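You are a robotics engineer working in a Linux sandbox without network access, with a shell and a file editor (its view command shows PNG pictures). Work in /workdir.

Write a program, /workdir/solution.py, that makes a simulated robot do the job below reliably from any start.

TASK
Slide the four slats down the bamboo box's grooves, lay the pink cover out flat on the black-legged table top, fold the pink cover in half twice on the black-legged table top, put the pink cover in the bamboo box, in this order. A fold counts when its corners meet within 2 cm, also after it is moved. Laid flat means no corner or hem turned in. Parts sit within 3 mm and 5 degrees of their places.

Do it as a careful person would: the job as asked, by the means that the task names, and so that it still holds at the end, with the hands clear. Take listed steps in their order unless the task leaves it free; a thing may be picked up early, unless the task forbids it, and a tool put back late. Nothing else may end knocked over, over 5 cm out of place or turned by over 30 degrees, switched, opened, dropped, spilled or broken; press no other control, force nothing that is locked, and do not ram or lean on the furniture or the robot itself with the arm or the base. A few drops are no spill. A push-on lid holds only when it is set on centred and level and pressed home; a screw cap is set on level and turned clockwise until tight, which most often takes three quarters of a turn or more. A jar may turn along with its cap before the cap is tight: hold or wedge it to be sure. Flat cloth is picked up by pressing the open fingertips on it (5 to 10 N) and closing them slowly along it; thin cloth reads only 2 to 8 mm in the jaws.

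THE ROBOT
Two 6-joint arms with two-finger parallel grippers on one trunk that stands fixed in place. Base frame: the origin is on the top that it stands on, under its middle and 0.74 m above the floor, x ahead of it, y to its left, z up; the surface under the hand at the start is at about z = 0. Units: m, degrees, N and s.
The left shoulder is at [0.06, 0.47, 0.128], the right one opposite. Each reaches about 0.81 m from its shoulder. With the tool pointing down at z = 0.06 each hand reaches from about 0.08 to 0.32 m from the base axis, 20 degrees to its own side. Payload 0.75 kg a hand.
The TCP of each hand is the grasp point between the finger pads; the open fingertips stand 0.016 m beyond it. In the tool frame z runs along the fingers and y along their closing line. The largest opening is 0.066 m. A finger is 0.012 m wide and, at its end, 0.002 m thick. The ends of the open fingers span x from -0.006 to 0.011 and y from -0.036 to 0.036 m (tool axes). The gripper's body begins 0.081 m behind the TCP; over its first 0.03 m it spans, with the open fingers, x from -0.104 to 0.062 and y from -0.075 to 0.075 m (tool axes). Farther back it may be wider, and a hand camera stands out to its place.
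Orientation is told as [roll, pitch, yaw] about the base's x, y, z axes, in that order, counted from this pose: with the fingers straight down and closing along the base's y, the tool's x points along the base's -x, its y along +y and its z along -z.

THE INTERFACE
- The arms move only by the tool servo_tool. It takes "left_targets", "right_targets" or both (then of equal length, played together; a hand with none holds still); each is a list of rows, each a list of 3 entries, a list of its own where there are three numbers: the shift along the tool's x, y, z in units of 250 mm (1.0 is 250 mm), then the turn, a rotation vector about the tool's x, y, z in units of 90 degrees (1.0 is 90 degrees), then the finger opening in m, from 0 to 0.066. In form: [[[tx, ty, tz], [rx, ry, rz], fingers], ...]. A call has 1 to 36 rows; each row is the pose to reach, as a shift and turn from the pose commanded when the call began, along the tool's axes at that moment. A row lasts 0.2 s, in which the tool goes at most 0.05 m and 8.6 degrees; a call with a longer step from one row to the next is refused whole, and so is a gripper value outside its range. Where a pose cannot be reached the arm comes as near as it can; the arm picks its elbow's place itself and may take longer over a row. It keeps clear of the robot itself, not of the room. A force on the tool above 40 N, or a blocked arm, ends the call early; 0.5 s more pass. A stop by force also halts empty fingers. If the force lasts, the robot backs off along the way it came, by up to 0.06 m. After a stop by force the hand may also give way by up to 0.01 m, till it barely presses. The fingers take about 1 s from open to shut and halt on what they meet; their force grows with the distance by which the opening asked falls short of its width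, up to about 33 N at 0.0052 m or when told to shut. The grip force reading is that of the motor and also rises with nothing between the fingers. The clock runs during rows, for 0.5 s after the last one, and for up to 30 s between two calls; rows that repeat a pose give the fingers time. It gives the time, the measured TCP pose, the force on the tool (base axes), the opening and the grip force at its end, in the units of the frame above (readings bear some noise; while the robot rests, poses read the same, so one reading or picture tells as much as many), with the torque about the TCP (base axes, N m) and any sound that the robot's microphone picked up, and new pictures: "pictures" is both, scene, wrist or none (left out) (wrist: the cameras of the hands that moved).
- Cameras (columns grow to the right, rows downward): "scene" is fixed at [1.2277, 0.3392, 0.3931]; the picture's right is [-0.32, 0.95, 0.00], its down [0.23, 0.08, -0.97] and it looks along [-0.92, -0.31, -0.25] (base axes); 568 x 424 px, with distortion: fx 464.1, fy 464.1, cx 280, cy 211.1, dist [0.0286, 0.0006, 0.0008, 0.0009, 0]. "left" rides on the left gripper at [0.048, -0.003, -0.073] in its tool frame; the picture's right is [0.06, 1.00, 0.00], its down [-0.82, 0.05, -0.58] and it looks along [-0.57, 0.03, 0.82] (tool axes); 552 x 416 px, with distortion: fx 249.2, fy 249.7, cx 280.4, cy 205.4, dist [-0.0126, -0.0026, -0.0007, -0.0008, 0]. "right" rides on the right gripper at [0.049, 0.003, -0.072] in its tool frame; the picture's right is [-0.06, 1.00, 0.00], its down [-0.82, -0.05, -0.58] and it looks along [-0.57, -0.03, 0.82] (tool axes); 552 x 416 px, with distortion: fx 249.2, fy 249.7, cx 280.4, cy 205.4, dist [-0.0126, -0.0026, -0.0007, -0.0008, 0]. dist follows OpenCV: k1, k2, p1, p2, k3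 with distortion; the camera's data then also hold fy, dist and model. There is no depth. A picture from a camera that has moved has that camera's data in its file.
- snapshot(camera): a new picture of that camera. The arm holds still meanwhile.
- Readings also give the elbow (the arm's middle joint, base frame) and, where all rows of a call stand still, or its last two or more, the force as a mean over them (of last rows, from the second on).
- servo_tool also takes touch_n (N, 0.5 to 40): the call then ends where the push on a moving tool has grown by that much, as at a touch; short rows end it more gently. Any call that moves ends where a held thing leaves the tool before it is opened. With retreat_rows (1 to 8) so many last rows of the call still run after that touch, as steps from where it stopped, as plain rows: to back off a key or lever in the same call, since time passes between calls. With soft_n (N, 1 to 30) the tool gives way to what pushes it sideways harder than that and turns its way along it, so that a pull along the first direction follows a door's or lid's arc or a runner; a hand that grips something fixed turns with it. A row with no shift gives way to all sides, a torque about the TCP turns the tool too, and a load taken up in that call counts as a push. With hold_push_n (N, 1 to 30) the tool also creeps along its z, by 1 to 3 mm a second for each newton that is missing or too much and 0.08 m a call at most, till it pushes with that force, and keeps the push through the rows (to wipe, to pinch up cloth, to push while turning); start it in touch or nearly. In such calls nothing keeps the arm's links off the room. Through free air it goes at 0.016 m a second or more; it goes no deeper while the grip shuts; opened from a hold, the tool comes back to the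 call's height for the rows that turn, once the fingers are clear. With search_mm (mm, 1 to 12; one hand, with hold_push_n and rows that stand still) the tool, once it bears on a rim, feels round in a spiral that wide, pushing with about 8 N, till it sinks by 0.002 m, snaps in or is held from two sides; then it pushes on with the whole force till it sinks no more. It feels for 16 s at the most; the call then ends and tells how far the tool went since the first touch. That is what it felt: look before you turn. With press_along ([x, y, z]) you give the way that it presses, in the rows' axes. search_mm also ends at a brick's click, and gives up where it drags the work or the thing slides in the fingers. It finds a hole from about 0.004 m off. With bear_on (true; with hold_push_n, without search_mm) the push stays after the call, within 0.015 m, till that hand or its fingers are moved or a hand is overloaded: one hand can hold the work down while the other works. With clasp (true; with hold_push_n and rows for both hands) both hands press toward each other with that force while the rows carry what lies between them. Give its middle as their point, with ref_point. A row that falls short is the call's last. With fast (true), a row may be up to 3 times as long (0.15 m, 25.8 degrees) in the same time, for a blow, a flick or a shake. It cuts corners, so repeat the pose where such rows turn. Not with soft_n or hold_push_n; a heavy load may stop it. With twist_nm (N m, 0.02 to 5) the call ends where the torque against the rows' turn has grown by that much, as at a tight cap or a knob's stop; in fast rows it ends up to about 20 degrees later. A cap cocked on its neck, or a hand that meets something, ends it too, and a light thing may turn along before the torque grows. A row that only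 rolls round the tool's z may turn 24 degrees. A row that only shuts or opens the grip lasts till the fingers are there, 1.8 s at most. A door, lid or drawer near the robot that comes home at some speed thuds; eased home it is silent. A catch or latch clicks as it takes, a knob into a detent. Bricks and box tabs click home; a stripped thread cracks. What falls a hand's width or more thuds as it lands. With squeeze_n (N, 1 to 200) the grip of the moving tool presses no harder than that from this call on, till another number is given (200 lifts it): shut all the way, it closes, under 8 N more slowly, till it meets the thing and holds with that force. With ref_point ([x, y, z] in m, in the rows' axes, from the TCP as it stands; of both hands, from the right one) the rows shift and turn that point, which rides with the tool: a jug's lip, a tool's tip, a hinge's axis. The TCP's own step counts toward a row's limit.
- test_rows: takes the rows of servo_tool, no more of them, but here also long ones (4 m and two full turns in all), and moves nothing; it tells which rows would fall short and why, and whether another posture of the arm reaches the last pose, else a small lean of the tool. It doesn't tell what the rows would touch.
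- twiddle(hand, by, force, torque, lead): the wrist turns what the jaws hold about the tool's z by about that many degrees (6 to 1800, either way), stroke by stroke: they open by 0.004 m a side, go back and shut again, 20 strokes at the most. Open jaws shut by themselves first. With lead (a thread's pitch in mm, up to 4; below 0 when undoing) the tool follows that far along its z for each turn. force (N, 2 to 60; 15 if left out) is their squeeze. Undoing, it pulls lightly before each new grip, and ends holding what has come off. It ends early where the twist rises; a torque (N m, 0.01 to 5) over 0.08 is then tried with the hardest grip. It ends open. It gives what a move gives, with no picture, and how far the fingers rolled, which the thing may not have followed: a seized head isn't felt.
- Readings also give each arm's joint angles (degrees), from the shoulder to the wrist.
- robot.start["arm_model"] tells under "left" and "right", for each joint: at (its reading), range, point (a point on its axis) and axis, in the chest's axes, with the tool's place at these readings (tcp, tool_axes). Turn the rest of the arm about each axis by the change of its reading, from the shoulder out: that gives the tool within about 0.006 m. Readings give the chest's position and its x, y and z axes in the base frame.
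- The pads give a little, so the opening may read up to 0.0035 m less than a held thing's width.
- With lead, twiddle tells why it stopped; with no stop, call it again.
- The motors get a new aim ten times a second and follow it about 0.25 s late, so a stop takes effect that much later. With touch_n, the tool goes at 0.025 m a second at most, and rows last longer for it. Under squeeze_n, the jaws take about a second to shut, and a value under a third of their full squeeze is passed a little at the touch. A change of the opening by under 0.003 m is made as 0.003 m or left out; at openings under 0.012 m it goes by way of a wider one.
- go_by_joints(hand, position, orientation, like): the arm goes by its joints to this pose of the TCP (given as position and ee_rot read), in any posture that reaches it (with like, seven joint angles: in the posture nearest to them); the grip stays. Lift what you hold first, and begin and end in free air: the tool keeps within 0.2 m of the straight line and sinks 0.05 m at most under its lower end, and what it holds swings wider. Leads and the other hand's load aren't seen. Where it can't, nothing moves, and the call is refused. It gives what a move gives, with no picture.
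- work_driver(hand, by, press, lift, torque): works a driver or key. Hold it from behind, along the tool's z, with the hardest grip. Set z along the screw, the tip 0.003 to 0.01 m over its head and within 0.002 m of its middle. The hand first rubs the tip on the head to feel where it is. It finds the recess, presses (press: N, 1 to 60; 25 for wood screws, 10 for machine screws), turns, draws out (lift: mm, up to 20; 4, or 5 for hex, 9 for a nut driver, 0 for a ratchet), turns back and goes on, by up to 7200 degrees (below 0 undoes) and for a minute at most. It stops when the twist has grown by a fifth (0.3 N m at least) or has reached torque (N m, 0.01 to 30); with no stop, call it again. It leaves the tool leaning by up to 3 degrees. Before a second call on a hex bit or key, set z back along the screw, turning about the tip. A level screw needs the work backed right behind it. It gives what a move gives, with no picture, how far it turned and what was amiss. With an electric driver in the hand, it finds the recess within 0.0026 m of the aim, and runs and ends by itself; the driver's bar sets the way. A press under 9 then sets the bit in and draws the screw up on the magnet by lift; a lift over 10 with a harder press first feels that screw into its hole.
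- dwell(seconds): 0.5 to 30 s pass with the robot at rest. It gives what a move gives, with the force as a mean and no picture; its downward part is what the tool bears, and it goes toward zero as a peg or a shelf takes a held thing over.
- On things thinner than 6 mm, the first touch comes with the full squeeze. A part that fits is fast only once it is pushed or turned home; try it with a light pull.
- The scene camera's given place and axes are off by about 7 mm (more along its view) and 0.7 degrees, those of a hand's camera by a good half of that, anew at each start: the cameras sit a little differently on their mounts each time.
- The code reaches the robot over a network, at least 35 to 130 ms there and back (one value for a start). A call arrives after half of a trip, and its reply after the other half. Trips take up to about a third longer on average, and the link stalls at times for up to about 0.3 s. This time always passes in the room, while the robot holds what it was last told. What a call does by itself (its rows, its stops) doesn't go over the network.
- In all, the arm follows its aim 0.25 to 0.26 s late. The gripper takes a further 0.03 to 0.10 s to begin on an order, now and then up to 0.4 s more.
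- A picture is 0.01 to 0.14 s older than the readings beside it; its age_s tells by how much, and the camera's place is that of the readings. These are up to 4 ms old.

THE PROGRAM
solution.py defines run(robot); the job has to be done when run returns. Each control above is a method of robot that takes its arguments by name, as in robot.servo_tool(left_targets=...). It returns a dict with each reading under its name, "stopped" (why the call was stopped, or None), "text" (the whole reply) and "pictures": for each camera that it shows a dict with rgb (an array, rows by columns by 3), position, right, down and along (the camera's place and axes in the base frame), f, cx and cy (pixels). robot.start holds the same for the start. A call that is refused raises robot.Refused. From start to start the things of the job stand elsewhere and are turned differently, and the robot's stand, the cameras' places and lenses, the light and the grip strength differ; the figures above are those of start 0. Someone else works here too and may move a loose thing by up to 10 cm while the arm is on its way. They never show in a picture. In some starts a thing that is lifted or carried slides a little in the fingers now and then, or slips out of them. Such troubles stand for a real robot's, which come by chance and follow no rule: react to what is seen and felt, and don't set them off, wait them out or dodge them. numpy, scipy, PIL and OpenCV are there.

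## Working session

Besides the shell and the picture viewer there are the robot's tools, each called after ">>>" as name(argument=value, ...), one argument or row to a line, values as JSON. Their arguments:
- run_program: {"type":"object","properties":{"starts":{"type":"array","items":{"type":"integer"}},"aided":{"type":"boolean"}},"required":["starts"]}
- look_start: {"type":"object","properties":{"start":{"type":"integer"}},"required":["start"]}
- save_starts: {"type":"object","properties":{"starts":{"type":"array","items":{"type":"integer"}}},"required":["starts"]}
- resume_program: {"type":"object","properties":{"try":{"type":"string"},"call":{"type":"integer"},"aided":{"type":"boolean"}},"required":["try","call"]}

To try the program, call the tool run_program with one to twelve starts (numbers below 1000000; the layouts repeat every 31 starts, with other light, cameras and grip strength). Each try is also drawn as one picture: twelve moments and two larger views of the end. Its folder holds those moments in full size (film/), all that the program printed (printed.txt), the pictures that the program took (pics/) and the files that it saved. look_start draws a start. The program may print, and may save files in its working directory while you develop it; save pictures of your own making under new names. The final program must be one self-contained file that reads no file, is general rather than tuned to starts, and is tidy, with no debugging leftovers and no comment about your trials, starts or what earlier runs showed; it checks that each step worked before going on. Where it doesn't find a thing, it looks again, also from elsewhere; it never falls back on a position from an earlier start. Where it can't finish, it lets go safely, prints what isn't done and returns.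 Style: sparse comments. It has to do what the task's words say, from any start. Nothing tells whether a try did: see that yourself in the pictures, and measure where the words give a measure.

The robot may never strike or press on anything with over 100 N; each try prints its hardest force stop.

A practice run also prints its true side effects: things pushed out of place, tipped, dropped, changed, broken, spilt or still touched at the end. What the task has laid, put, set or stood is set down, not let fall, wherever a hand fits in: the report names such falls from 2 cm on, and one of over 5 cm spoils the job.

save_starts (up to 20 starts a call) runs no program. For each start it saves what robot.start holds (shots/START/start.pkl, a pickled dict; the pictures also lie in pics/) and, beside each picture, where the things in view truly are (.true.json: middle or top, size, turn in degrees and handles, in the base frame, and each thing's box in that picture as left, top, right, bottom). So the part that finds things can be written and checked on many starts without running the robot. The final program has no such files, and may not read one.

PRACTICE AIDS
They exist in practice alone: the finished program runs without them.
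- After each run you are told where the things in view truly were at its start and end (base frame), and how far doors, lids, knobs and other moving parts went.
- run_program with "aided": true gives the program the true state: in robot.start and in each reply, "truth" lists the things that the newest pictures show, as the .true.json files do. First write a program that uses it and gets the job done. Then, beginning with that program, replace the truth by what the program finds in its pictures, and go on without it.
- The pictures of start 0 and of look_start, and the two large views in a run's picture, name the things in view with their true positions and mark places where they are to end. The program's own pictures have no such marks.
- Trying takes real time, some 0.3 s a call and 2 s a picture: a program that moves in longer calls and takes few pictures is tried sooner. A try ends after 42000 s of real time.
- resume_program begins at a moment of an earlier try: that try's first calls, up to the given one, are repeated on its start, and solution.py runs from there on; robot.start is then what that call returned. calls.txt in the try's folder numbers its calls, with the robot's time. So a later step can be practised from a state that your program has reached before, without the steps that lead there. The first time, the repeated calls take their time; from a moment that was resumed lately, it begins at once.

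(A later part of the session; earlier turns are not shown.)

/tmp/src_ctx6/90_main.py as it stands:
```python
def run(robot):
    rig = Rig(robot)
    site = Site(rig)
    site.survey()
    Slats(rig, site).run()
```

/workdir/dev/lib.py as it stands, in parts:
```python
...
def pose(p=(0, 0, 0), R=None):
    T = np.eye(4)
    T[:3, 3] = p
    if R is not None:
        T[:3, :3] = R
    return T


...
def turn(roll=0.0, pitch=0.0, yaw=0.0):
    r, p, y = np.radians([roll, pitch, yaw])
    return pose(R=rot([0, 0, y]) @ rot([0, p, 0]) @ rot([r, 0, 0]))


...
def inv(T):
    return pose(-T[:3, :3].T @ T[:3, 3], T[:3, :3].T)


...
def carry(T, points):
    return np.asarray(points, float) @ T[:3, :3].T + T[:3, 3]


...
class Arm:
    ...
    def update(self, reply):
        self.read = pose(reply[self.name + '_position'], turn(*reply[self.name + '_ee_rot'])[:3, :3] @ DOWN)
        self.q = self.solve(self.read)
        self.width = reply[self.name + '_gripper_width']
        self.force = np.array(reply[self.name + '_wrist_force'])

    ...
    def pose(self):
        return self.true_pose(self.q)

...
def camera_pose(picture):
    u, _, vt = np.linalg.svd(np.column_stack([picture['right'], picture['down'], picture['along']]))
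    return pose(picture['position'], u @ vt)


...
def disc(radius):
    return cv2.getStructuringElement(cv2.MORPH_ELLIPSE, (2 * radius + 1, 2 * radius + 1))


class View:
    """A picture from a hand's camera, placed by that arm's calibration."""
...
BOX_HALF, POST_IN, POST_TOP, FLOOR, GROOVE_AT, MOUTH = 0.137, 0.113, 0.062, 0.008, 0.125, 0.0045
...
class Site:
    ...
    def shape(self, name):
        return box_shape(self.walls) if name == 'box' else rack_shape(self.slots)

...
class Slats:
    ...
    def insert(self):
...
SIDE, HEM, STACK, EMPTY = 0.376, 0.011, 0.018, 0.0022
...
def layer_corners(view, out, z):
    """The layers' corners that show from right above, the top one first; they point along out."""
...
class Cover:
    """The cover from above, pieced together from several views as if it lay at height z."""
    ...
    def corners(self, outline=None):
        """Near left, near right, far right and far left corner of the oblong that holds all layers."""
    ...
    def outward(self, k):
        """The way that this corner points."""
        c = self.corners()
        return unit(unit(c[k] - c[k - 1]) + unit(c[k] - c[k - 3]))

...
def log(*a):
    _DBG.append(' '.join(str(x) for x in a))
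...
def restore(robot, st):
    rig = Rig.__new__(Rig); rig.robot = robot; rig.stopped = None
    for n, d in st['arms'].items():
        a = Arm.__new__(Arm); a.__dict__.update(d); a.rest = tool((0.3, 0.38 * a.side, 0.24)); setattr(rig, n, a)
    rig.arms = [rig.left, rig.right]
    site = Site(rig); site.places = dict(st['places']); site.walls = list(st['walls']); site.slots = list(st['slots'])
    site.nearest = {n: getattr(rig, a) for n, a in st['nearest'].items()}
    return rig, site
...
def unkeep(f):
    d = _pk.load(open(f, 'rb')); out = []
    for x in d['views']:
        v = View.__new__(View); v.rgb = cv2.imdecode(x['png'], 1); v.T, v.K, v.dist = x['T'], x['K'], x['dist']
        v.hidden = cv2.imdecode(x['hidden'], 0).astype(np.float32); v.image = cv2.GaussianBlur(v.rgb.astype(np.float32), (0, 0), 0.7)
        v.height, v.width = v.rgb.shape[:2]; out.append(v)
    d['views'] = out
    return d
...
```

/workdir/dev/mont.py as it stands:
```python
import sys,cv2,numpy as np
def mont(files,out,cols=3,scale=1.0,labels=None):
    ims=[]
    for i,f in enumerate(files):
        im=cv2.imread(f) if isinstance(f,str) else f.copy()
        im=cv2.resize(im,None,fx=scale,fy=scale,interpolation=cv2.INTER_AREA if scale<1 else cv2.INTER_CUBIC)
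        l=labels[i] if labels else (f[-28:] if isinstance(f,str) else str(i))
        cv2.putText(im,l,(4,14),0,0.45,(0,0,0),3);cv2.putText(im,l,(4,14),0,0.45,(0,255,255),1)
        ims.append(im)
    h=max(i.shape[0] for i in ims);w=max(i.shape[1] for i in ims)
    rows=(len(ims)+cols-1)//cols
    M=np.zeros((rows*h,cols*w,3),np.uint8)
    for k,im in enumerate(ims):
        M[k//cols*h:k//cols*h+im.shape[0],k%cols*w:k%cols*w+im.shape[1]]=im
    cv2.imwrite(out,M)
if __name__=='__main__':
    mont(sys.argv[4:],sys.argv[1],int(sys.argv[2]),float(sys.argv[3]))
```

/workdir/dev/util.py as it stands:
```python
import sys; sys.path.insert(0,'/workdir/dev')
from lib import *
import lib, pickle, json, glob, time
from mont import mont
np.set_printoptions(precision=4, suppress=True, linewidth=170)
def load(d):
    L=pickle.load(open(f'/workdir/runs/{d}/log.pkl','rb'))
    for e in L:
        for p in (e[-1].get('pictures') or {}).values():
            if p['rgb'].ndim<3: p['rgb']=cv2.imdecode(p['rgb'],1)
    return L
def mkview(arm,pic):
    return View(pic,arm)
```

View /workdir/dev/m.png

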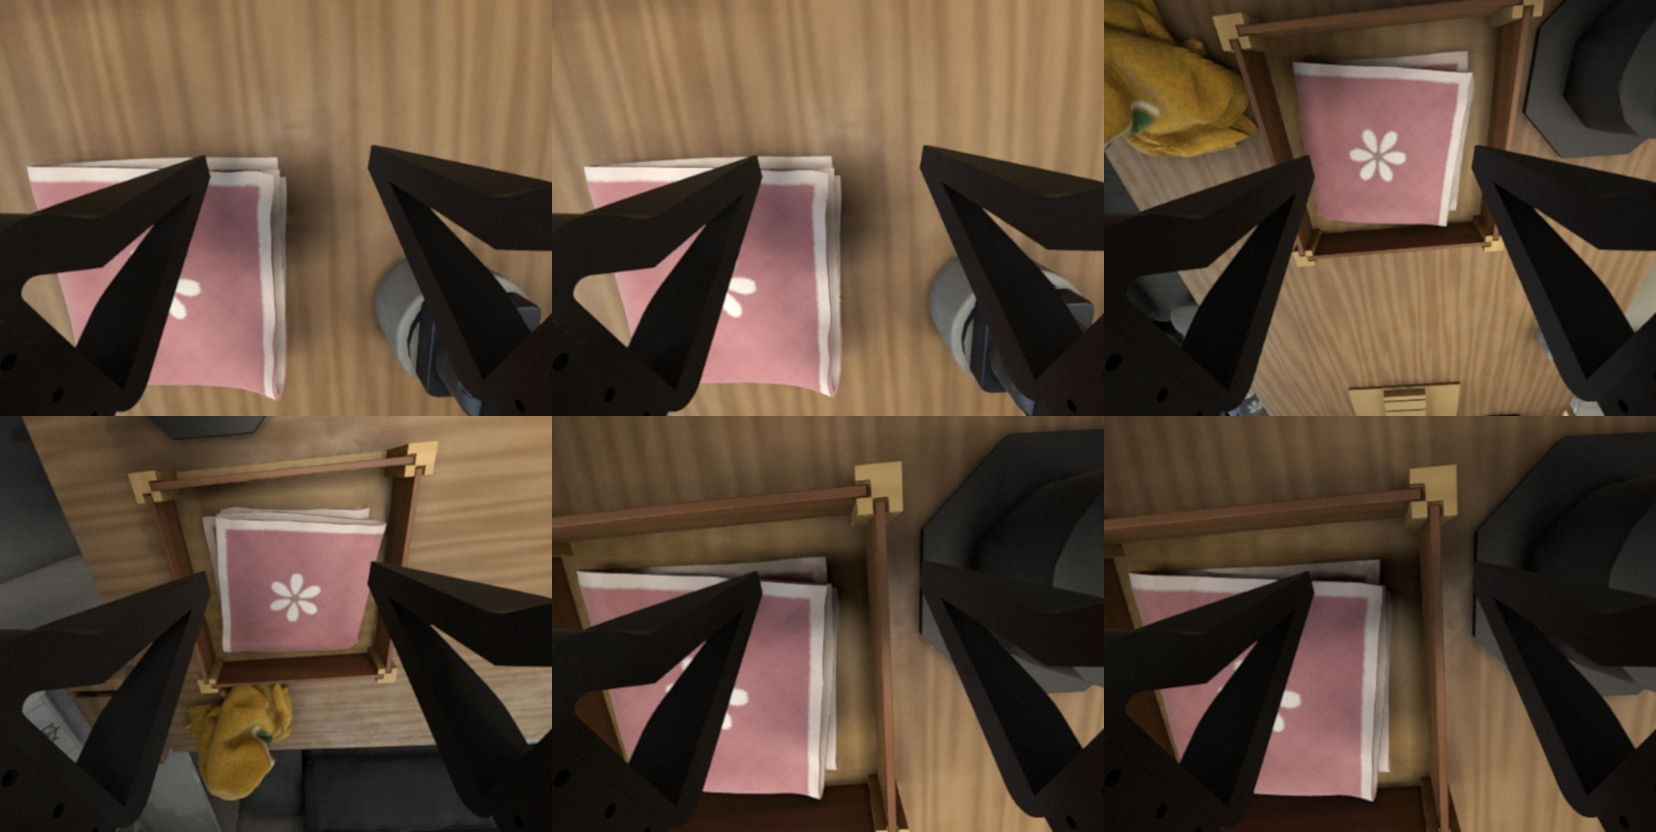

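```bash
cd /workdir && sed -n 1,110p src/30_vision.py; cat runs/083_start152/pics/1043_right.json
```

```text
# ---------------------------------------------------------------- pictures

def camera_pose(picture):
    u, _, vt = np.linalg.svd(np.column_stack([picture['right'], picture['down'], picture['along']]))
    return pose(picture['position'], u @ vt)


def sample(image, uv, border=cv2.BORDER_REPLICATE):
    uv = np.asarray(uv, np.float32)
    return cv2.remap(image, uv[..., 0], uv[..., 1], cv2.INTER_LINEAR, borderMode=border)


def disc(radius):
    return cv2.getStructuringElement(cv2.MORPH_ELLIPSE, (2 * radius + 1, 2 * radius + 1))


class View:
    """A picture from a hand's camera, placed by that arm's calibration."""
    FINGER = np.array([(0.007, 0, 0.017), (-0.007, 0, 0.017), (0.007, 0.003, 0.017), (0.013, 0.1, -0.034),
                       (-0.05, 0.1, -0.06), (-0.03, 0.005, -0.07)])

    def __init__(self, picture, arm):
        self.rgb = np.asarray(picture['rgb'])[..., :3]
        self.T = camera_pose(picture)
        self.K = np.array([[picture['f'], 0, picture['cx']], [0, picture.get('fy', picture['f']), picture['cy']], [0, 0, 1]])
        self.dist = np.array(picture.get('dist', np.zeros(5)), float)
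        self.image = cv2.GaussianBlur(self.rgb.astype(np.float32), (0, 0), 0.7)
        self.height, self.width = self.rgb.shape[:2]
        self.arm, self.q = arm, arm.solve(self.T @ inv(arm.lens))
        self.place()
        self.hidden = np.zeros((self.height, self.width), np.float32)
        for side in (1, -1):
            C = carry(inv(self.T) @ self.hand, (self.FINGER + [0, arm.width / 2, 0]) * [1, side, 1]) @ self.K.T
            cv2.fillConvexPoly(self.hidden, cv2.convexHull((C[:, :2] / C[:, 2:]).astype(np.int32)), 1)
        self.hidden = cv2.dilate(self.hidden, disc(3))

    def place(self):
        self.hand = self.arm.true_pose(self.q)
        self.T = self.hand @ self.arm.lens @ nudge(self.arm.mount)

    def pixels(self, points):
        C = (np.asarray(points, float) - self.T[:3, 3]) @ self.T[:3, :3]
        z = np.maximum(C[..., 2], 1e-3)
        x, y = np.clip(C[..., 0] / z, -2, 2), np.clip(C[..., 1] / z, -2, 2)
        k1, k2, p1, p2, k3 = self.dist
        r2 = x * x + y * y
        g = 1 + r2 * (k1 + r2 * (k2 + r2 * k3))
        return np.stack([self.K[0, 0] * (x * g + 2 * p1 * x * y + p2 * (r2 + 2 * x * x)) + self.K[0, 2],
                         self.K[1, 1] * (y * g + 2 * p2 * x * y + p1 * (r2 + 2 * y * y)) + self.K[1, 2]], -1)

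    def rays(self, uv):
        xy = cv2.undistortPoints(np.asarray(uv, float).reshape(-1, 1, 2), self.K, self.dist)[:, 0]
        return np.c_[xy, np.ones(len(xy))] @ self.T[:3, :3].T

    def ground(self, uv, z=0.0):
        d = self.rays(uv)
        return self.T[:3, 3] + d * ((z - self.T[2, 3]) / np.minimum(d[:, 2], -1e-3))[:, None]

    def inside(self, uv, border=3):
        return ((uv > border) & (uv < [self.width - 1 - border, self.height - 1 - border])).all(-1)

    def doubt(self, T, mm, degrees):
        """An uncertainty of the hand's pose, expressed as one of a thing at pose T."""
        A = adjoint(inv(T) @ self.hand)
        return A @ spread(mm, degrees) @ A.T


# ---------------------------------------------------------------- rigid things, fitted by their edges

SLAT = np.array([0.237, 0.006, 0.052])
BOX_HALF, POST_IN, POST_TOP, FLOOR, GROOVE_AT, MOUTH = 0.137, 0.113, 0.062, 0.008, 0.125, 0.0045
LEDGE = POST_TOP - 0.003
WIDE = (16, 12, 8, 6, 4, 3, 2, 2)
CUBE = np.array(list(itertools.product((-0.5, 0.5), repeat=3)))
RACK_HALF, RACK_SLOTS = (0.135, 0.1), (-0.075, -0.025, 0.025, 0.075)


class Shape:
    """Points on a thing's edges, and the blocks that may hide them."""

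    def __init__(self):
        self.P, self.D, self.tags, self.blocks = np.zeros((0, 3)), np.zeros((0, 3)), np.zeros(0, int), []

    def edge(self, a, b, tag=-1):
        a, b = np.array(a, float), np.array(b, float)
        length = np.linalg.norm(b - a)
        n = max(1, int(length / (0.003 if length > 0.03 else 0.0015)) - 1)
        self.P = np.vstack([self.P, a + np.outer(np.arange(1, n + 1) / (n + 1), b - a)])
        self.D = np.vstack([self.D, np.tile(unit(b - a), (n, 1))])
        self.tags = np.r_[self.tags, [tag] * n]

    def ring(self, corners, z, tag=-1):
        for a, b in zip(corners, corners[1:] + corners[:1]):
            self.edge((*a, z), (*b, z), tag)

    def block(self, centre, size, tag=-1, foot=False):
        (x0, y0, z0), (x1, y1, z1) = np.subtract(centre, np.divide(size, 2)), np.add(centre, np.divide(size, 2))
        corners = [(x0, y0), (x1, y0), (x1, y1), (x0, y1)]
        self.ring(corners, z1, tag)
        if foot:
            self.ring(corners, z0)
        for c in corners:
            self.edge((*c, z0), (*c, z1))
        self.blocks.append([(x0, y0, z0), (x1, y1, z1)])

    def visible(self, eye):
        blocks = np.array(self.blocks).reshape(-1, 2, 3)
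        d = eye - self.P
        d = np.where(np.abs(d) < 1e-9, 1e-9, d)[:, None]
        a, b = (blocks[:, 0] + 1e-4 - self.P[:, None]) / d, (blocks[:, 1] - 1e-4 - self.P[:, None]) / d
{"position": [0.2209, -0.4962, 0.1972], "right": [-0.9909, 0.1296, 0.0372], "down": [0.1347, 0.9447, 0.2988], "along": [0.0036, 0.3012, -0.9535], "f": 249.2, "cx": 280.4, "cy": 205.4, "fy": 249.7, "dist": [-0.0126, -0.0026, -0.0007, -0.0008, 0], "model": "radial", "age_s": 0.03}
```

```bash
cd /workdir && cat src/20_robot.py; cat src/90_main.py
```

```text
# ---------------------------------------------------------------- arms

class Arm:
    """Kinematics of one arm, with its calibration and an estimate of the pose last commanded."""
    UPPER, FORE, HAND = np.array([0.06, 0.0, 0.3]), 0.3, 0.2
    LOW = np.radians([-172, -100, 20, -170, 8, -171])
    HIGH = np.radians([172, 68, 168, 170, 122, 171])

    def __init__(self, name, start):
        self.name = name
        self.shoulder = np.add(start['arm_model'][name]['point'][1], start['chest position'])
        self.side = math.copysign(1, self.shoulder[1])
        self.rest = tool((0.3, 0.38 * self.side, 0.24))
        self.offsets, self.base, self.mount = np.zeros((3, 6))
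        self.lean = np.zeros(6)
        self.update(start)
        self.opening = min(OPEN, self.width + 0.001)
        self.aim = self.command(self.q, self.lean)
        self.goal = self.pose
        self.lens = inv(self.read) @ camera_pose(start['pictures'][name])

    def update(self, reply):
        self.read = pose(reply[self.name + '_position'], turn(*reply[self.name + '_ee_rot'])[:3, :3] @ DOWN)
        self.q = self.solve(self.read)
        self.width = reply[self.name + '_gripper_width']
        self.force = np.array(reply[self.name + '_wrist_force'])

    def chain(self, q):
        R1 = rot([0, 0, q[0]])
        R2 = R1 @ rot([0, q[1], 0])
        R3 = R1 @ rot([0, q[1] + q[2], 0])
        R4 = R3 @ rot([0, 0, q[3]])
        R5 = R4 @ rot([0, q[4], 0])
        elbow = self.shoulder + R2 @ self.UPPER
        wrist = elbow + self.FORE * R3[:, 2]
        T = pose(wrist + self.HAND * R5[:, 2], R5 @ rot([0, 0, q[5]]))
        axes = np.array([UP, R1[:, 1], R1[:, 1], R3[:, 2], R4[:, 1], R5[:, 2]])
        points = np.array([self.shoulder, self.shoulder, elbow, wrist, wrist, wrist])
        return T, np.vstack([np.cross(axes, T[:3, 3] - points).T, axes.T])

    def solve(self, T):
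        w = T[:3, 3] - self.HAND * T[:3, 2] - self.shoulder
        a, b, d = np.linalg.norm(self.UPPER), self.FORE, np.linalg.norm(w)
        swing, line = math.atan2(w[1], w[0]), math.atan2(math.hypot(w[0], w[1]), w[2])
        upper = line - math.acos(np.clip((a * a + d * d - b * b) / (2 * a * d), -1, 1))
        fore = line + math.acos(np.clip((b * b + d * d - a * a) / (2 * b * d), -1, 1))
        lift = upper - math.atan2(self.UPPER[0], self.UPPER[2])
        W = (rot([0, 0, swing]) @ rot([0, fore, 0])).T @ T[:3, :3]
        return np.array([swing, lift, fore - lift, math.atan2(W[1, 2], W[0, 2]),
                         math.acos(np.clip(W[2, 2], -1, 1)), math.atan2(W[2, 1], -W[2, 0])])

    @property
    def stand(self):
        return pose(self.shoulder) @ nudge(self.base) @ pose(-self.shoulder)

    def true_pose(self, q):
        return self.stand @ self.chain(q + self.offsets)[0]

    def joints_for(self, T):
        return self.solve(inv(self.stand) @ T) - self.offsets

    @property
    def pose(self):
        return self.true_pose(self.q)

    def margin(self, T):
        """Degrees that the nearest joint has left at this pose."""
        q = self.joints_for(T)
        return math.degrees(min((q - self.LOW).min(), (self.HIGH - q).min()))

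    def command(self, q, lean):
        """The pose to command so that the soft, sticky joints come to rest at q."""
        reach = -self.chain(q)[1][2, 1]
        sag, play = [0, -3.0 * reach, 0, 0, 0, 0], np.array([0.17, 0.45 + 1.1 * abs(reach), 0.5, 0.2, 0.26, 0.23])
        return self.chain(q + np.radians(sag + play * lean))[0]

    def between(self, A, B):
        """Poses from A to B as a function of 0..1, rolling the way that the last joint allows."""
        axis = np.cross(A[:3, 2], B[:3, 2])
        swing = unit(axis) * math.atan2(np.linalg.norm(axis), A[:3, 2] @ B[:3, 2])
        rest = (rot(swing) @ A[:3, :3]).T @ B[:3, :3]
        roll = math.atan2(rest[1, 0], rest[0, 0])

        def at(s, roll):
            return pose(A[:3, 3] + s * (B[:3, 3] - A[:3, 3]), rot(s * swing) @ A[:3, :3] @ rot([0, 0, s * roll]))

        last = [self.joints_for(at(s, roll))[5] for s in np.linspace(0, 1, 9)]
        if np.abs(np.diff(last)).max() > math.pi:
            roll -= 2 * math.pi * round((np.unwrap(last)[-1] - last[-1]) / (2 * math.pi))
        return (lambda s: at(s, roll)), math.degrees(math.hypot(np.linalg.norm(swing), roll))


class Rig:
    """Moves both arms along paths given as true poses, and takes pictures."""

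    def __init__(self, robot):
        self.robot = robot
        self.left, self.right = Arm('left', robot.start), Arm('right', robot.start)
        self.arms = [self.left, self.right]
        self.stopped = None

    def other(self, arm):
        return self.right if arm is self.left else self.left

    def move(self, paths, grip=None, step=0.035, spin=7.0, hold=0, trust=0.5, slack=1.0, **options):
        """paths: arm -> pose or poses. trust: how far the readings correct the aim. slack: share of friction made up."""
        paths = {a: (p if isinstance(p, list) else [p]) for a, p in paths.items()}
        tracks = {a: [] for a in paths}
        for i in range(max(map(len, paths.values()))):
            legs, count = {}, 1
            for a, path in paths.items():
                A, B = (tracks[a][-1] if i else a.goal), path[min(i, len(path) - 1)]
                legs[a], angle = a.between(A, B)
                count = max(count, math.ceil(np.linalg.norm(B[:3, 3] - A[:3, 3]) / step), math.ceil(angle / spin))
            for a in paths:
                tracks[a] += [legs[a](k / count) for k in range(1, count + 1)]
        plans = {}
        for a, track in tracks.items():
            q, lean, plans[a] = a.q, a.lean, []
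            openings = grip.get(a) if isinstance(grip, dict) else grip
            openings = np.atleast_1d(a.opening if openings is None else openings)
            for k in range(max(len(track) + hold, len(openings))):
                T = track[min(k, len(track) - 1)]
                new = a.joints_for(T)
                lean = np.clip(lean + (new - q) / np.radians(0.06), -1, 1)
                q = new
                plans[a].append((a.command(q, slack * lean), openings[min(k, len(openings) - 1)], lean, T))
        return self.play(plans, trust, options)

    def play(self, plans, trust, options):
        rows = {a: [] for a in plans}
        for k in range(max(map(len, plans.values()))):
            now = {a: plan[min(k, len(plan) - 1)] for a, plan in plans.items()}
            before = {a: rows[a][-1][0] if k else a.aim for a in plans}
            steps = {a: gap(before[a], now[a][0]) for a in plans}
            count = max(math.ceil(max(np.linalg.norm(v[:3]) / 0.049, np.linalg.norm(v[3:]) / 0.147, 1))
                        for v in steps.values())
            for a in plans:
                rows[a] += [(before[a] @ nudge(steps[a] * j / count), *now[a][1:]) for j in range(1, count + 1)]
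        total = len(next(iter(rows.values())))
        first = 0
        while first < total:
            size = min(36, total - first)
            for a in plans:
                turned = np.cumsum([np.linalg.norm(gap(p[0], r[0])[3:]) for p, r in
                                    zip([(a.aim,)] + rows[a][first:], rows[a][first:first + size])])
                size = min(size, int((turned < 2.8).sum()))
            targets = {}
            for a in plans:
                moves = [(gap(a.aim, r[0]), r[1]) for r in rows[a][first:first + size]]
                targets[a.name + '_targets'] = [[(v[:3] / 0.25).tolist(), (v[3:] / (math.pi / 2)).tolist(),
                                                 float(np.clip(g, 0, OPEN))] for v, g in moves]
            reply = self.robot.servo_tool(**targets, **options)
            first += size
            self.stopped = reply['stopped'] or ('out of reach' if 'out of reach' in reply['text'] else None)
            for a in self.arms:
                a.update(reply)
            for a in plans:
                a.aim, a.opening, a.lean, a.goal = rows[a][first - 1]
                if self.stopped or 'hold_push_n' in options:
                    a.lean, a.goal = np.zeros(6), a.pose
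                    a.aim = a.command(a.q, a.lean)
                elif first == total:
                    a.aim = a.aim @ nudge(trust * gap(a.aim, a.command(a.q, a.lean)))
            log('  move', reply['time'], size, self.stopped, *[(a.name[0], r1(a.pose[:3, 3] * 1e3), r1((a.pose - a.goal)[:3, 3] * 1e3), r1(np.degrees(gap(a.goal, a.pose)[3:])), a.width, r1(a.force)) for a in plans])  #D
            if self.stopped:
                log('  STOP', [l for l in reply['text'].split('\n') if not l.startswith(('left_', 'right_', 'time', 'chest')) and 'allow a turn' not in l])  #D
                return False
        return True

    def settle(self, goals, within=0.001, lever=0.1, tries=6):
        """Corrects in free air till each hand is this close to its goal."""
        for _ in range(tries):
            errors = {a: gap(T, a.pose) for a, T in goals.items()}
            far = {a: goals[a] for a, e in errors.items()
                   if max(np.linalg.norm(e[:3]), lever * np.linalg.norm(e[3:])) > within}
            if not far:
                return True
            for a in far:
                a.aim = a.command(a.q, 0.6 * a.lean)
            if not self.move(far, hold=1, trust=1.0, slack=0.6):
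                return False
        return False

    def grip(self, openings, **options):
        plans = {a: [(a.aim, g, a.lean, a.goal) for g in np.atleast_1d(gs)] for a, gs in openings.items()}
        return self.play(plans, 0.0, options)

    def set_down(self):
        """Lowers what a hand still holds onto the middle of the table."""
        over = {a: pose((0.33, 0.13 * a.side, 0.2), a.pose[:3, :3]) for a in self.arms if a.opening == 0 and a.width > 0.002}
        if over:
            self.move({a: [shift(z=max(0, 0.15 - a.pose[2, 3])) @ a.pose, T] for a, T in over.items()})
            self.move({a: shift(z=-0.18) @ T for a, T in over.items()}, step=0.01, touch_n=10)

    def let_go(self):
        """Opens both hands and draws them back and up."""
        self.grip({a: min(OPEN, max(a.opening, a.width + 0.025)) for a in self.arms})
        for a in self.arms:
            T = a.pose @ shift(z=-0.04 * (a.pose[2, 3] < 0.2))
            self.move({a: [T, shift(z=max(0, 0.2 - T[2, 3])) @ T]}, step=0.02)

    def park(self):
        self.let_go()
        self.move({a: a.rest for a in self.arms})

    def look(self, arm):
        return View(self.robot.snapshot(camera=arm.name)['pictures'][arm.name], arm)


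def run(robot):
    rig = Rig(robot)
    site = Site(rig)
    try:
        site.survey()
        Slats(rig, site).run()
        Cloth(rig, site).run()
    except Exception as error:
        undone = ['the cover is not folded and in the box']
        if len(site.walls) < 4:
            undone.insert(0, '%d of the slats are not in the box' % (4 - len(site.walls)))
        print('Not done: %s (%s).' % ('; '.join(undone), str(error) or type(error).__name__))
        log(__import__('traceback').format_exc())  #D
    try:
        rig.set_down()
        rig.park()
    except robot.Refused as error:
        print('The hands could not be parked: %s' % error)
```

```bash
cd /workdir && cat > dev/offl.py <<'EOF'
import sys; sys.path.insert(0,'/workdir/dev')
from util import *
import os
def offview(path):
    p=json.load(open(path+'.json')); p['rgb']=cv2.imread(path+'.png')[...,::-1].copy()
    v=View.__new__(View); v.rgb=p['rgb']; v.T=camera_pose(p)
    v.K=np.array([[p['f'],0,p['cx']],[0,p.get('fy',p['f']),p['cy']],[0,0,1]]); v.dist=np.array(p.get('dist',np.zeros(5)),float)
    v.image=cv2.GaussianBlur(v.rgb.astype(np.float32),(0,0),0.7); v.height,v.width=v.rgb.shape[:2]
    side=1 if path.endswith('left') else -1
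    u,_,vt=np.linalg.svd(np.column_stack([[0.06*side,1,0],[-0.82,0.05*side,-0.58],[-0.57,0.03*side,0.82]]))
    lens=pose([0.0485,-0.003*side,-0.0725],u@vt)
    v.hidden=np.zeros((v.height,v.width),np.float32)
    for s in (1,-1):
        C=carry(inv(lens),(View.FINGER+[0,0.033,0])*[1,s,1])@v.K.T
        cv2.fillConvexPoly(v.hidden,cv2.convexHull((C[:,:2]/C[:,2:]).astype(np.int32)),1)
    v.hidden=cv2.dilate(v.hidden,disc(3))
    return v
def lastpic(d,k=-1):
    fs=sorted(glob.glob(d+'/pics/*.png'),key=lambda f:int(os.path.basename(f).split('_')[0]))
    return fs[k][:-4]
if __name__=='__main__':
    ims=[]
    for d in sorted(glob.glob('/workdir/runs/%s_start*'%sys.argv[1])):
        v=offview(lastpic(d))
        cov=Cover([offview(lastpic(d,k)) for k in (-5,-4,-3)],FLOOR+STACK)
        k=np.linalg.norm((cov.corners()-v.T[:3,3])[:,:2],axis=1).argmin()
        lib._DBG.clear()
        c=layer_corners(v,cov.outward(k),cov.z)
        print(d[-3:],lib._DBG, len(open(d+'/calls.txt').readlines()))
        ims.append(lib._GAPIM)
    while len(ims)%6: ims.append(ims[0]*0)
    cv2.imwrite('/workdir/dev/m.png',np.vstack([np.hstack(ims[i:i+6]) for i in range(0,len(ims),6)]))
EOF
python3 dev/offl.py 083
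```

```text
145 ['GAP 15.5 [-13.9, 6.7, -7.2, -3.7]'] 349
146 ['GAP 11.1 [-10.9, -1.9, -1.4, -7.6]'] 359
147 ['GAP 10.8 [-9.5, 3.5, 0.2, -1.2]'] 362
148 ['GAP 14.2 [-10.7, 9.2, 0.1, 0.0]'] 328
149 ['GAP 8.2 [-7.9, 2.3]'] 355
150 ['GAP 10.3 [-7.8, 6.7, -0.2, -0.1]'] 356
151 ['GAP 3.3 [-1.7, 2.9]'] 643
152 ['GAP 16.3 [-3.0, 3.6, -2.5, -12.7]'] 980
153 ['GAP 1.3 [0.8, 1.1]'] 341
154 ['GAP 13.1 [-12.0, 4.4, 0.4, 0.0]'] 335
155 ['GAP 14.8 [-14.8, -0.6]'] 431
156 ['GAP 7.7 [-5.7, 5.1, -0.8, 1.0]'] 481
```

View /workdir/dev/m.png

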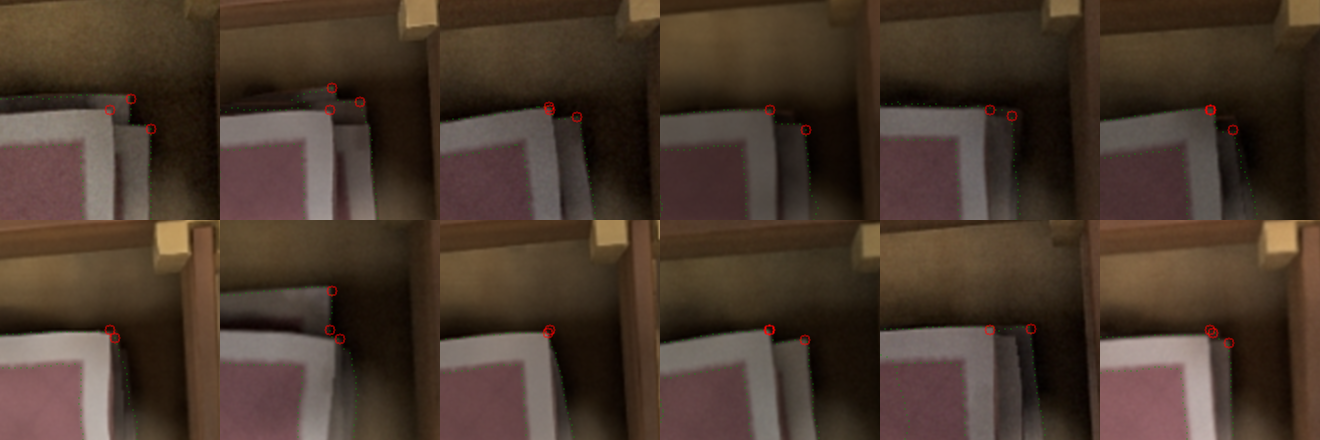

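```bash
cd /workdir && ls -t dev/*.py | head -14; head -50 dev/hid.py; for r in $(ls runs | cut -c1-3 | sort -u | tail -24); do echo -n "$r:$(ls runs/${r}_*/d_*_gap.png 2>/dev/null | wc -l) "; done; df -h . | tail -1; nproc
```

```text
dev/offl.py
dev/lib.py
dev/hook.py
dev/ps.py
dev/zs.py
dev/ro.py
dev/al2.py
dev/al1.py
dev/al0.py
dev/resume2.py
dev/lint.py
dev/ss.py
dev/hid.py
dev/ts.py
import sys,glob,numpy as np,cv2
sys.path.insert(0,'dev'); import lib; from lib import *
np.set_printoptions(precision=1,suppress=True,linewidth=200)
R=[]
for f in sorted(f for p in sys.argv[1].split(',') for f in glob.glob(f'runs/{p}*/k_*_{sys.argv[2]}.pkl')):
    d=unkeep(f); t=d['truth']
    if t is None or np.ptp(t[:,:2],axis=0).max()>0.04: continue
    z=FLOOR+0.018 if sys.argv[2]=='end' else 0.018
    cv=Cover(d['views'],z); c=cv.corners(); k=np.linalg.norm(c-t.mean(0),axis=1).argmin(); c=np.roll(c,1-k,0); fc=np.roll(cv.face(),1-k,0)
    ex,ey=unit(c[2]-c[1]+c[3]-c[0]),unit(c[0]-c[1]+c[3]-c[2]); B=np.array([ex,ey])
    t=t[np.argsort(t[:,2])]; t=(t-t[3])@B.T*1e3
    O=(cv.outline-fc[1])@B.T*1e3; F=(cv.trace(cv.top)-fc[1])@B.T*1e3
    def far(O,a,lo,hi): m=(O[:,1-a]>lo)&(O[:,1-a]<hi)&(O[:,a]>100); return np.median(O[m,a])
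    def near(O,a,lo,hi): m=(O[:,1-a]>lo)&(O[:,1-a]<hi)&(O[:,a]<60); return np.median(O[m,a])
    R.append([*t[0],*t[1],*t[2],far(O,0,10,60),far(O,1,10,60),far(O,0,100,150),far(O,1,100,150),near(O,0,10,40),near(O,1,10,40),near(F,0,10,40),near(F,1,10,40)])
    print(f[5:16],np.array(R[-1]))
R=np.array(R); np.save('/tmp/hid.npy',R)
for a in (0,1):
    for name,y in (('l1',R[:,a]),('l1+l2',R[:,a]+R[:,2+a])):
        X=np.c_[R[:,6+a]-R[:,12+a],np.ones(len(R))]; w=np.linalg.lstsq(X,y,rcond=None)[0]; print(a,name,w,y.std(),(y-X@w).std())
060:0 061:0 062:0 063:0 064:0 065:0 066:0 067:8 068:0 069:1 070:0 071:0 072:0 073:88 074:0 075:3 076:0 077:0 078:26 079:0 080:0 081:34 082:88 083:0 /dev/vda        252G   16G   66G  20% /
2
```

```bash
cd /workdir && cat > dev/gapset.py <<'EOF'
import sys; sys.path.insert(0,'/workdir/dev')
from util import *
import os,re
out=[]
for p in sys.argv[1].split(','):
  for d in sorted(glob.glob(f'/workdir/runs/{p}_*')):
    gs=sorted(glob.glob(d+'/d_*_gap.png'))
    if not gs or not os.path.exists(d+'/marks.pkl'): continue
    L=pickle.load(open(d+'/log.pkl','rb')); M=pickle.load(open(d+'/marks.pkl','rb'))
    st=list(M.values())[-1]; rig,site=restore(None,st)
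    ks=sorted(glob.glob(d+'/k_*.pkl')); kn=[int(os.path.basename(k).split('_')[1]) for k in ks]
    for g in gs:
        n=int(os.path.basename(g).split('_')[1]); kind,kw,rep=L[n-1]
        if kind!='snapshot' or 'truth' not in rep: continue
        t=[x for x in rep['truth'] if x['name']=='pink cover']
        if not t: continue
        kf=[k for k,m in zip(ks,kn) if m<=n]
        if not kf: continue
        K=unkeep(kf[-1]); tag=K['tag']; z={'fold1':0.009,'turned':0.009,'fold2':0.018,'end':0.026}[tag]
        arm=getattr(rig,kw['camera']); arm.width=0.066
        pic=dict(rep['pictures'][kw['camera']]); pic['rgb']=cv2.imdecode(pic['rgb'],1)
        v=View(pic,arm); cov=Cover(K['views'],z)
        k=np.linalg.norm((cov.corners()-v.T[:3,3])[:,:2],axis=1).argmin()
        out.append(dict(name=os.path.basename(d)+'_%d'%n,tag=tag,z=z,out=cov.outward(k),truth=np.array(t[0]['own_corners']),png=cv2.imencode('.png',v.rgb)[1],T=v.T,K=v.K,dist=v.dist,hidden=cv2.imencode('.png',v.hidden.astype(np.uint8))[1]))
pickle.dump(out,open('/workdir/dev/gapset.pkl','wb')); print(len(out))
EOF
python3 dev/gapset.py 067,073,075,078,081,082
cat > dev/gapev.py <<'EOF'
import sys; sys.path.insert(0,'/workdir/dev')
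from util import *
np.set_printoptions(precision=0,suppress=True,linewidth=200)
def mk(x):
    v=View.__new__(View); v.rgb=cv2.imdecode(x['png'],1); v.T,v.K,v.dist=x['T'],x['K'],x['dist']
    v.hidden=cv2.imdecode(x['hidden'],0).astype(np.float32); v.image=cv2.GaussianBlur(v.rgb.astype(np.float32),(0,0),0.7); v.height,v.width=v.rgb.shape[:2]; return v
S=pickle.load(open('/workdir/dev/gapset.pkl','rb'))
if __name__=='__main__':
  R=[]
  for x in S:
    if x['tag'] not in ('fold2','end'): continue
    v=mk(x); c=layer_corners(v,x['out'],x['z']); g=np.linalg.norm((c[:,None]-c)[...,:2],axis=2).max()*1e3
    t=x['truth'][np.argsort(x['truth'][:,2])]; tg=np.linalg.norm((t[:,None]-t)[...,:2],axis=2).max()*1e3
    R.append((g,tg))
    if tg>16 or g>16: print(x['name'],x['tag'],'%.1f %.1f'%(g,tg),'top',(c[0]-t[3])*1e3,'nadir',(v.T[:2,3]-t[3,:2])*1e3,((t[:3]-t[3])[:,:2]*1e3).ravel(),((c[1:]-c[0])[:,:2]*1e3).ravel())
  R=np.array(R); print(len(R),(R[:,0]-R[:,1]).mean(),(R[:,0]-R[:,1]).std())
EOF
python3 dev/gapev.py
```

```text
Traceback (most recent call last):
  File "/workdir/dev/gapset.py", line 19, in <module>
    K=unkeep(kf[-1]); tag=K['tag']; z={'fold1':0.009,'turned':0.009,'fold2':0.018,'end':0.026}[tag]
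                                      ~~~~~~~~~~~~~~~~~~~~~~~~~~~~~~~~~~~~~~~~~~~~~~~~~~~~~~~~^^^^^
KeyError: 'close9'
Traceback (most recent call last):
  File "/workdir/dev/gapev.py", line 7, in <module>
    S=pickle.load(open('/workdir/dev/gapset.pkl','rb'))
                  ~~~~^^^^^^^^^^^^^^^^^^^^^^^^^^^^^^^^
FileNotFoundError: [Errno 2] No such file or directory: '/workdir/dev/gapset.pkl'
```

```bash
cd /workdir && sed -i "s#ks=sorted(glob.glob(d+'/k_\*.pkl'))#ks=[k for k in sorted(glob.glob(d+'/k_*.pkl')) if 'close' not in k and 'flat' not in k]#" dev/gapset.py && python3 dev/gapset.py 067,073,075,078,081,082 && python3 dev/gapev.py
```

```text
247
073_start84_655 fold2 9.4 21.5 top [ 5.  4. -8.] nadir [-5. -2.] [-8.  4. -8. 20. -6.  4.] [-7.  4.  1. -1.]
073_start84_679 end 17.8 22.1 top [ 9.  6. -5.] nadir [-4.  3.] [-5.  9. -7. 21. -3.  4.] [-3. 14. -3.  9.  3. -3.]
073_start85_414 fold2 18.4 17.5 top [  4.   0. -12.] nadir [-22.   1.] [-11.  10. -14.  10. -17.   4.] [-18.   4.]
073_start85_960 fold2 16.2 15.5 top [ 5. -0. -4.] nadir [-12. -14.] [ -4. -15.  -9.  -8. -10.  -4.] [ -6. -15.]
073_start85_983 end 18.7 20.2 top [  8.  -0. -10.] nadir [-12. -17.] [ -4. -19.  -8. -10. -11.   0.] [-14.   0.  -7. -17.]
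073_start86_294 fold2 16.3 16.0 top [ 3. -1. -8.] nadir [-15.  -5.] [ -6.   3. -13.   3. -16.   0.] [-16.   1.]
073_start86_316 end 16.0 16.2 top [ 6.  1. -7.] nadir [-11.  -3.] [ -6.   8. -15.   6. -15.   0.] [-16.   1.]
073_start86_463 end 15.5 16.6 top [ 8.  2. -6.] nadir [-1. -2.] [  5.  13. -10.  10.  -4.  -1.] [-11.  10.  -6.  -0.]
073_start90_310 end 22.2 15.1 top [ 4.  0. -9.] nadir [-14.  -1.] [ -3.  -4. -15.   2.  -9.  -1.] [-16.  15.  -9.  -1.]
073_start90_452 end 16.6 19.4 top [ 4.  1. -8.] nadir [-11.  -2.] [ -6.   7. -16.  11. -14.   1.] [-16.   2.]
073_start91_291 fold2 17.6 16.5 top [-7. -6. -8.] nadir [-31.  -8.] [-10.   6. -12.   4. -16.   4.] [-16.   7.   1.   2.]
073_start91_315 end 18.8 18.4 top [-3. -2. -9.] nadir [-23.  -7.] [ -8.   9. -13.   6. -18.   4.] [-18.   4.   0.   1.]
073_start91_531 fold2 19.7 16.1 top [-4. -2. -3.] nadir [-31. -19.] [ -9.  -9.  -7.   0. -16.  -2.] [-19.  -3. -12. -11.]
073_start91_779 fold2 16.6 14.2 top [-4. -2. -8.] nadir [-27. -18.] [ -1.  -5.  -2.  -8. -13.   1.] [-17.   1.  -6.  -8.]
073_start91_803 end 17.8 15.8 top [ -1.  -1. -11.] nadir [-23. -13.] [  0.  -6. -15.  -1.  -8.  -7.] [-18.  -1. -11.  -7.]
073_start92_344 fold2 14.5 17.5 top [-0. -3. -9.] nadir [-26.  -7.] [ -7.  -2. -17.   4. -15.   1.] [-14.   3.]
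073_start92_367 end 17.8 20.6 top [ 3.  1. -9.] nadir [-26.  -2.] [ -7.   3. -19.   8. -15.   4.] [-16.   4.   1.  -0.]
073_start93_342 end 16.7 15.1 top [ 10.   1. -10.] nadir [-7.  2.] [ -4.   1. -13.   2. -15.   2.] [-17.   2.]
073_start93_517 end 16.5 15.6 top [ 8.  0. -8.] nadir [-6.  2.] [ -6.  12. -12.  10.  -8.   5.] [-11.  11.  -7.   5.   2.   0.]
073_start94_855 end 16.7 16.6 top [  2.  -5. -13.] nadir [-20.  -6.] [ -3.  -4. -12.  10.  -6.   3.] [-13.  10.  -9.   4.  -5.  -2.]
078_start1_103 fold2 17.3 15.8 top [ 1. -3. -8.] nadir [-26.  -7.] [ -3.   2.  -8.   1. -15.   5.] [-16.   6.  -8.  -0.]
078_start1_151 end 19.9 18.4 top [-2. -6. -4.] nadir [-24.  -8.] [ -4.   7. -11.   6. -17.   7.] [-17.   9.   1.   0.]
078_start2_153 end 17.8 17.5 top [ 7.  1. -6.] nadir [-13.  -3.] [ -4.  -3. -16.   7.  -9.   3.] [-16.   7.  -4.  -3.]
078_start4_152 end 17.9 18.6 top [ 1.  1. -5.] nadir [-18.   1.] [ -3.   6. -15.  11.  -5.   3.] [-15.  10.  -6.   3.]
078_start5_116 fold2 15.5 16.3 top [-7.  0. -7.] nadir [-23.  -3.] [  4.   1.   1.   0. -12.   4.] [-15.   5.  -0.  -1.]
078_start5_165 end 16.5 20.4 top [-5.  2. -6.] nadir [-20.  -2.] [  6.   4.  -7.   1. -14.   8.] [-14.   8.  -6.   1.]
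081_start2_142 end 16.3 15.3 top [ 8.  2. -6.] nadir [-11.  -5.] [ -5.  -4. -13.  -3. -15.   3.] [-16.   2. -13.  -4.]
081_start8_115 fold2 18.4 17.1 top [ 4. -3. -5.] nadir [-18.  -4.] [ -9.   1. -12.   3. -17.   2.] [-18.   3.]
081_start8_154 end 16.3 18.8 top [-4. -4. -5.] nadir [-24.  -3.] [ -3.   6. -17.   8. -15.   3.] [-15.   2.   0.  -3.]
081_start9_105 fold2 16.3 14.1 top [-1.  2. -9.] nadir [-18.   2.] [ -3.   5.  -6.   4. -14.   2.] [-16.   1.]
081_start9_143 end 18.1 15.3 top [-1.  1. -5.] nadir [-17.   1.] [ -7.  13. -12.   8. -15.   3.] [-17.   4.   1.  -1.]
082_start134_351 fold2 16.2 14.9 top [ 2. -4. -8.] nadir [-16. -14.] [ -3.  -6.  -7.  -6. -13.   5.] [-15.   7.  -9.  -5.]
082_start134_394 end 18.4 23.6 top [ 0. -4. -6.] nadir [-17. -12.] [  0. -13.  -9.  -9. -14.   6.] [-17.   7. -12.  -7.]
082_start134_414 end 18.7 24.4 top [-1. -4. -5.] nadir [-20. -12.] [  0. -11. -10.  -8. -14.   9.] [-16.   9. -11.  -7.]
082_start135_280 fold2 19.0 19.0 top [  4.  -5. -10.] nadir [-21. -15.] [ -5.  -4. -10.  -3. -19.   0.] [-19.   3.]
082_start136_416 end 50.5 21.5 top [-10.   1.  -5.] nadir [-23.  -4.] [10. -1. -7. -1. -9.  9.] [-10.   9.  -8.  -1.  38.  -6.]
082_start136_435 end 13.5 21.5 top [-12.   0.  -5.] nadir [-23.  -3.] [11.  0. -6.  0. -8. 10.] [-8. 11. -5.  1.]
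082_start137_295 fold2 17.5 15.0 top [ -2.   1. -10.] nadir [-28.  -8.] [ -3.  -4.  -2.  -5. -15.  -1.] [-17.  -2.]
082_start137_297 fold2 16.8 15.0 top [ -3.   1. -10.] nadir [-23.  -8.] [ -3.  -4.  -2.  -5. -15.  -1.] [-17.  -2.]
082_start137_336 end 17.2 15.1 top [ 1.  2. -5.] nadir [-17.  -4.] [ -1.   2.  -9.  -2. -15.   2.] [-17.   1.]
082_start138_332 fold2 16.8 16.5 top [ -0.   0. -12.] nadir [-17. -11.] [  2.  -8.  -1. -10. -14.  -4.] [-17.  -3.  -3. -10.]
082_start138_334 fold2 17.0 16.5 top [ -0.   0. -12.] nadir [-17. -11.] [  2.  -8.  -1. -10. -14.  -4.] [-17.  -3.  -3. -10.]
082_start138_375 end 16.9 14.0 top [ 1.  2. -5.] nadir [-14.  -8.] [  1.  -2.  -7.  -6. -13.  -1.] [-17.  -2. -10.  -7.]
082_start140_270 fold2 18.4 16.8 top [  3.  -2. -10.] nadir [-20. -19.] [ -2. -15.  -5. -16. -14.  -7.] [-17.  -7.  -7. -15.]
082_start140_449 end 17.1 13.6 top [-0. -1. -3.] nadir [-15.  -3.] [-1. 12. -8. 11. -2.  1.] [-8. 14.  1. -0.]
082_start141_332 end 16.2 15.5 top [-6.  1. -6.] nadir [-27.  -5.] [ -5.   4. -13.   3. -15.   4.] [-14.   4.   1.   0.]
082_start142_300 fold2 16.4 13.6 top [-1. -2. -9.] nadir [-28. -21.] [ -4.  -5.  -5.  -9. -13.  -4.] [-16.  -5.  -7. -11.]
082_start142_338 end 17.9 14.0 top [-7. -6. -5.] nadir [-33. -17.] [ -4.  -1.  -9.  -7. -14.   0.] [-18.   1. -11.  -6.]
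082_start142_357 end 17.9 15.1 top [-9. -6. -4.] nadir [-34. -15.] [ -4.   2.  -9.  -5. -15.   2.] [-18.   2. -10.  -5.]
123 0.039948461621955166 4.169166146288348
```

```bash
cd /workdir && cat > dev/gapev2.py <<'EOF'
import sys; sys.path.insert(0,'/workdir/dev')
from gapev import *
from offl import offview,lastpic
def lc(view,out,z,angs):
    got={}
    lib.gap_seen=lambda v,P,f,c: got.update(P=P)
    c=layer_corners(view,out,z); P=got['P']; P=sum(np.roll(P,k,0) for k in (-1,0,1))/3
    P=P[np.linalg.norm(P-c[0],axis=1)<0.04]
    return [c]+[np.vstack([c]+[P[(P@(turn(yaw=s*a)[:3,:3]@out)).argmax()] for s in (1,-1)]) for a in angs]
sp=lambda c: np.linalg.norm((c[:,None]-c)[...,:2],axis=2).max()*1e3
angs=(15,20,25,30); R=[]
np.set_printoptions(precision=1)
for x in S:
    if x['tag'] not in ('fold2','end'): continue
    g=[sp(c) for c in lc(mk(x),x['out'],x['z'],angs)]; tg=sp(x['truth']); R.append([tg]+g)
    if tg>18.5 or max(g)-g[0]>2: print(x['name'],x['tag'],'%.1f'%tg,np.array(g))
for d,tg in zip(sorted(glob.glob('/workdir/runs/083_start*')),(15.5,19.8,16.3,14.3,16.1,9.2,11,23.8,9.1,13.6,12,15)):
    v=offview(lastpic(d)); cov=Cover([offview(lastpic(d,k)) for k in (-5,-4,-3)],FLOOR+STACK)
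    k=np.linalg.norm((cov.corners()-v.T[:3,3])[:,:2],axis=1).argmin()
    g=[sp(c) for c in lc(v,cov.outward(k),cov.z,angs)]; R.append([tg]+g); print(d[-3:],tg,np.array(g))
R=np.array(R); E=np.clip(R[:,1:]-R[:,:1],-12,12); print(E.mean(0),E.std(0))
EOF
python3 dev/gapev2.py
```

```text
067_start115_337 fold2 12.0 [13.1 14.7 14.7 15.3 16.6]
073_start84_655 fold2 21.5 [9.4 9.4 9.4 9.4 9.7]
073_start84_679 end 22.1 [17.8 17.8 17.8 17.8 39.9]
073_start85_983 end 20.2 [18.7 20.1 20.1 20.1 21.8]
073_start90_452 end 19.4 [16.6 16.6 16.6 16.6 16.6]
073_start92_344 fold2 17.5 [14.5 19.2 19.2 19.2 20.2]
073_start92_367 end 20.6 [17.8 17.8 17.8 17.8 17.8]
073_start92_506 fold2 13.0 [ 7.1  7.7  7.7 11.3 12.3]
073_start93_493 fold2 13.0 [ 7.8 11.2 11.2 14.3 16.8]
073_start94_832 fold2 15.6 [ 9.1  9.1  9.1  9.1 17.6]
073_start94_855 end 16.6 [16.7 19.3 19.3 19.3 20.8]
078_start4_152 end 18.6 [17.9 18.7 18.7 18.7 20. ]
078_start5_116 fold2 16.3 [15.5 15.5 15.5 15.5 17.9]
078_start5_165 end 20.4 [16.5 16.5 16.5 17.5 17.5]
078_start6_165 end 15.2 [10.4 14.1 14.8 15.5 15.5]
081_start1_247 end 14.9 [2.1 6.4 6.4 6.4 8.8]
081_start4_159 end 13.5 [ 9.  11.7 11.7 11.7 17.2]
081_start6_141 end 12.1 [13.1 13.1 13.1 13.9 15.7]
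081_start8_154 end 18.8 [16.3 17.6 17.6 17.6 20. ]
082_start134_394 end 23.6 [18.4 18.4 18.4 18.4 18.7]
082_start134_414 end 24.4 [18.7 18.7 18.7 18.7 19. ]
082_start134_593 fold2 9.9 [6.8 8.  8.  8.  8.9]
082_start135_280 fold2 19.0 [19.  19.  19.  19.  19.1]
082_start135_553 end 15.8 [12.1 12.6 12.6 12.6 16. ]
082_start136_416 end 21.5 [50.5 50.5 50.5 50.5 50.5]
082_start136_435 end 21.5 [13.5 13.5 13.5 13.5 15.4]
082_start139_362 end 13.0 [14.6 14.6 14.6 14.6 17.6]
082_start141_332 end 15.5 [16.2 16.9 16.9 16.9 20.3]
082_start141_346 end 15.7 [15.5 16.2 16.9 17.5 17.5]
082_start144_320 end 14.4 [ 1.1 13.2 13.2 14.3 14.3]
145 15.5 [15.5 15.5 15.5 15.5 15.8]
146 19.8 [11.1 11.2 11.2 12.2 19.4]
147 16.3 [10.8 11.5 12.2 12.9 12.9]
148 14.3 [14.2 14.2 14.2 14.8 14.8]
149 16.1 [8.2 8.2 8.2 8.2 8.4]
150 9.2 [10.3 11.  11.4 11.4 11.4]
151 11 [ 3.3  4.   4.   4.  17. ]
152 23.8 [16.3 17.6 17.6 18.  18. ]
153 9.1 [1.3 1.8 1.8 1.8 1.8]
154 13.6 [13.1 13.7 14.4 15.1 15.1]
155 12 [14.8 14.8 14.8 14.8 14.8]
156 15 [7.7 7.7 7.7 7.7 7.7]
[-0.4 -0.  -0.   0.1  0.9] [3.6 3.3 3.3 3.2 3.2]
```

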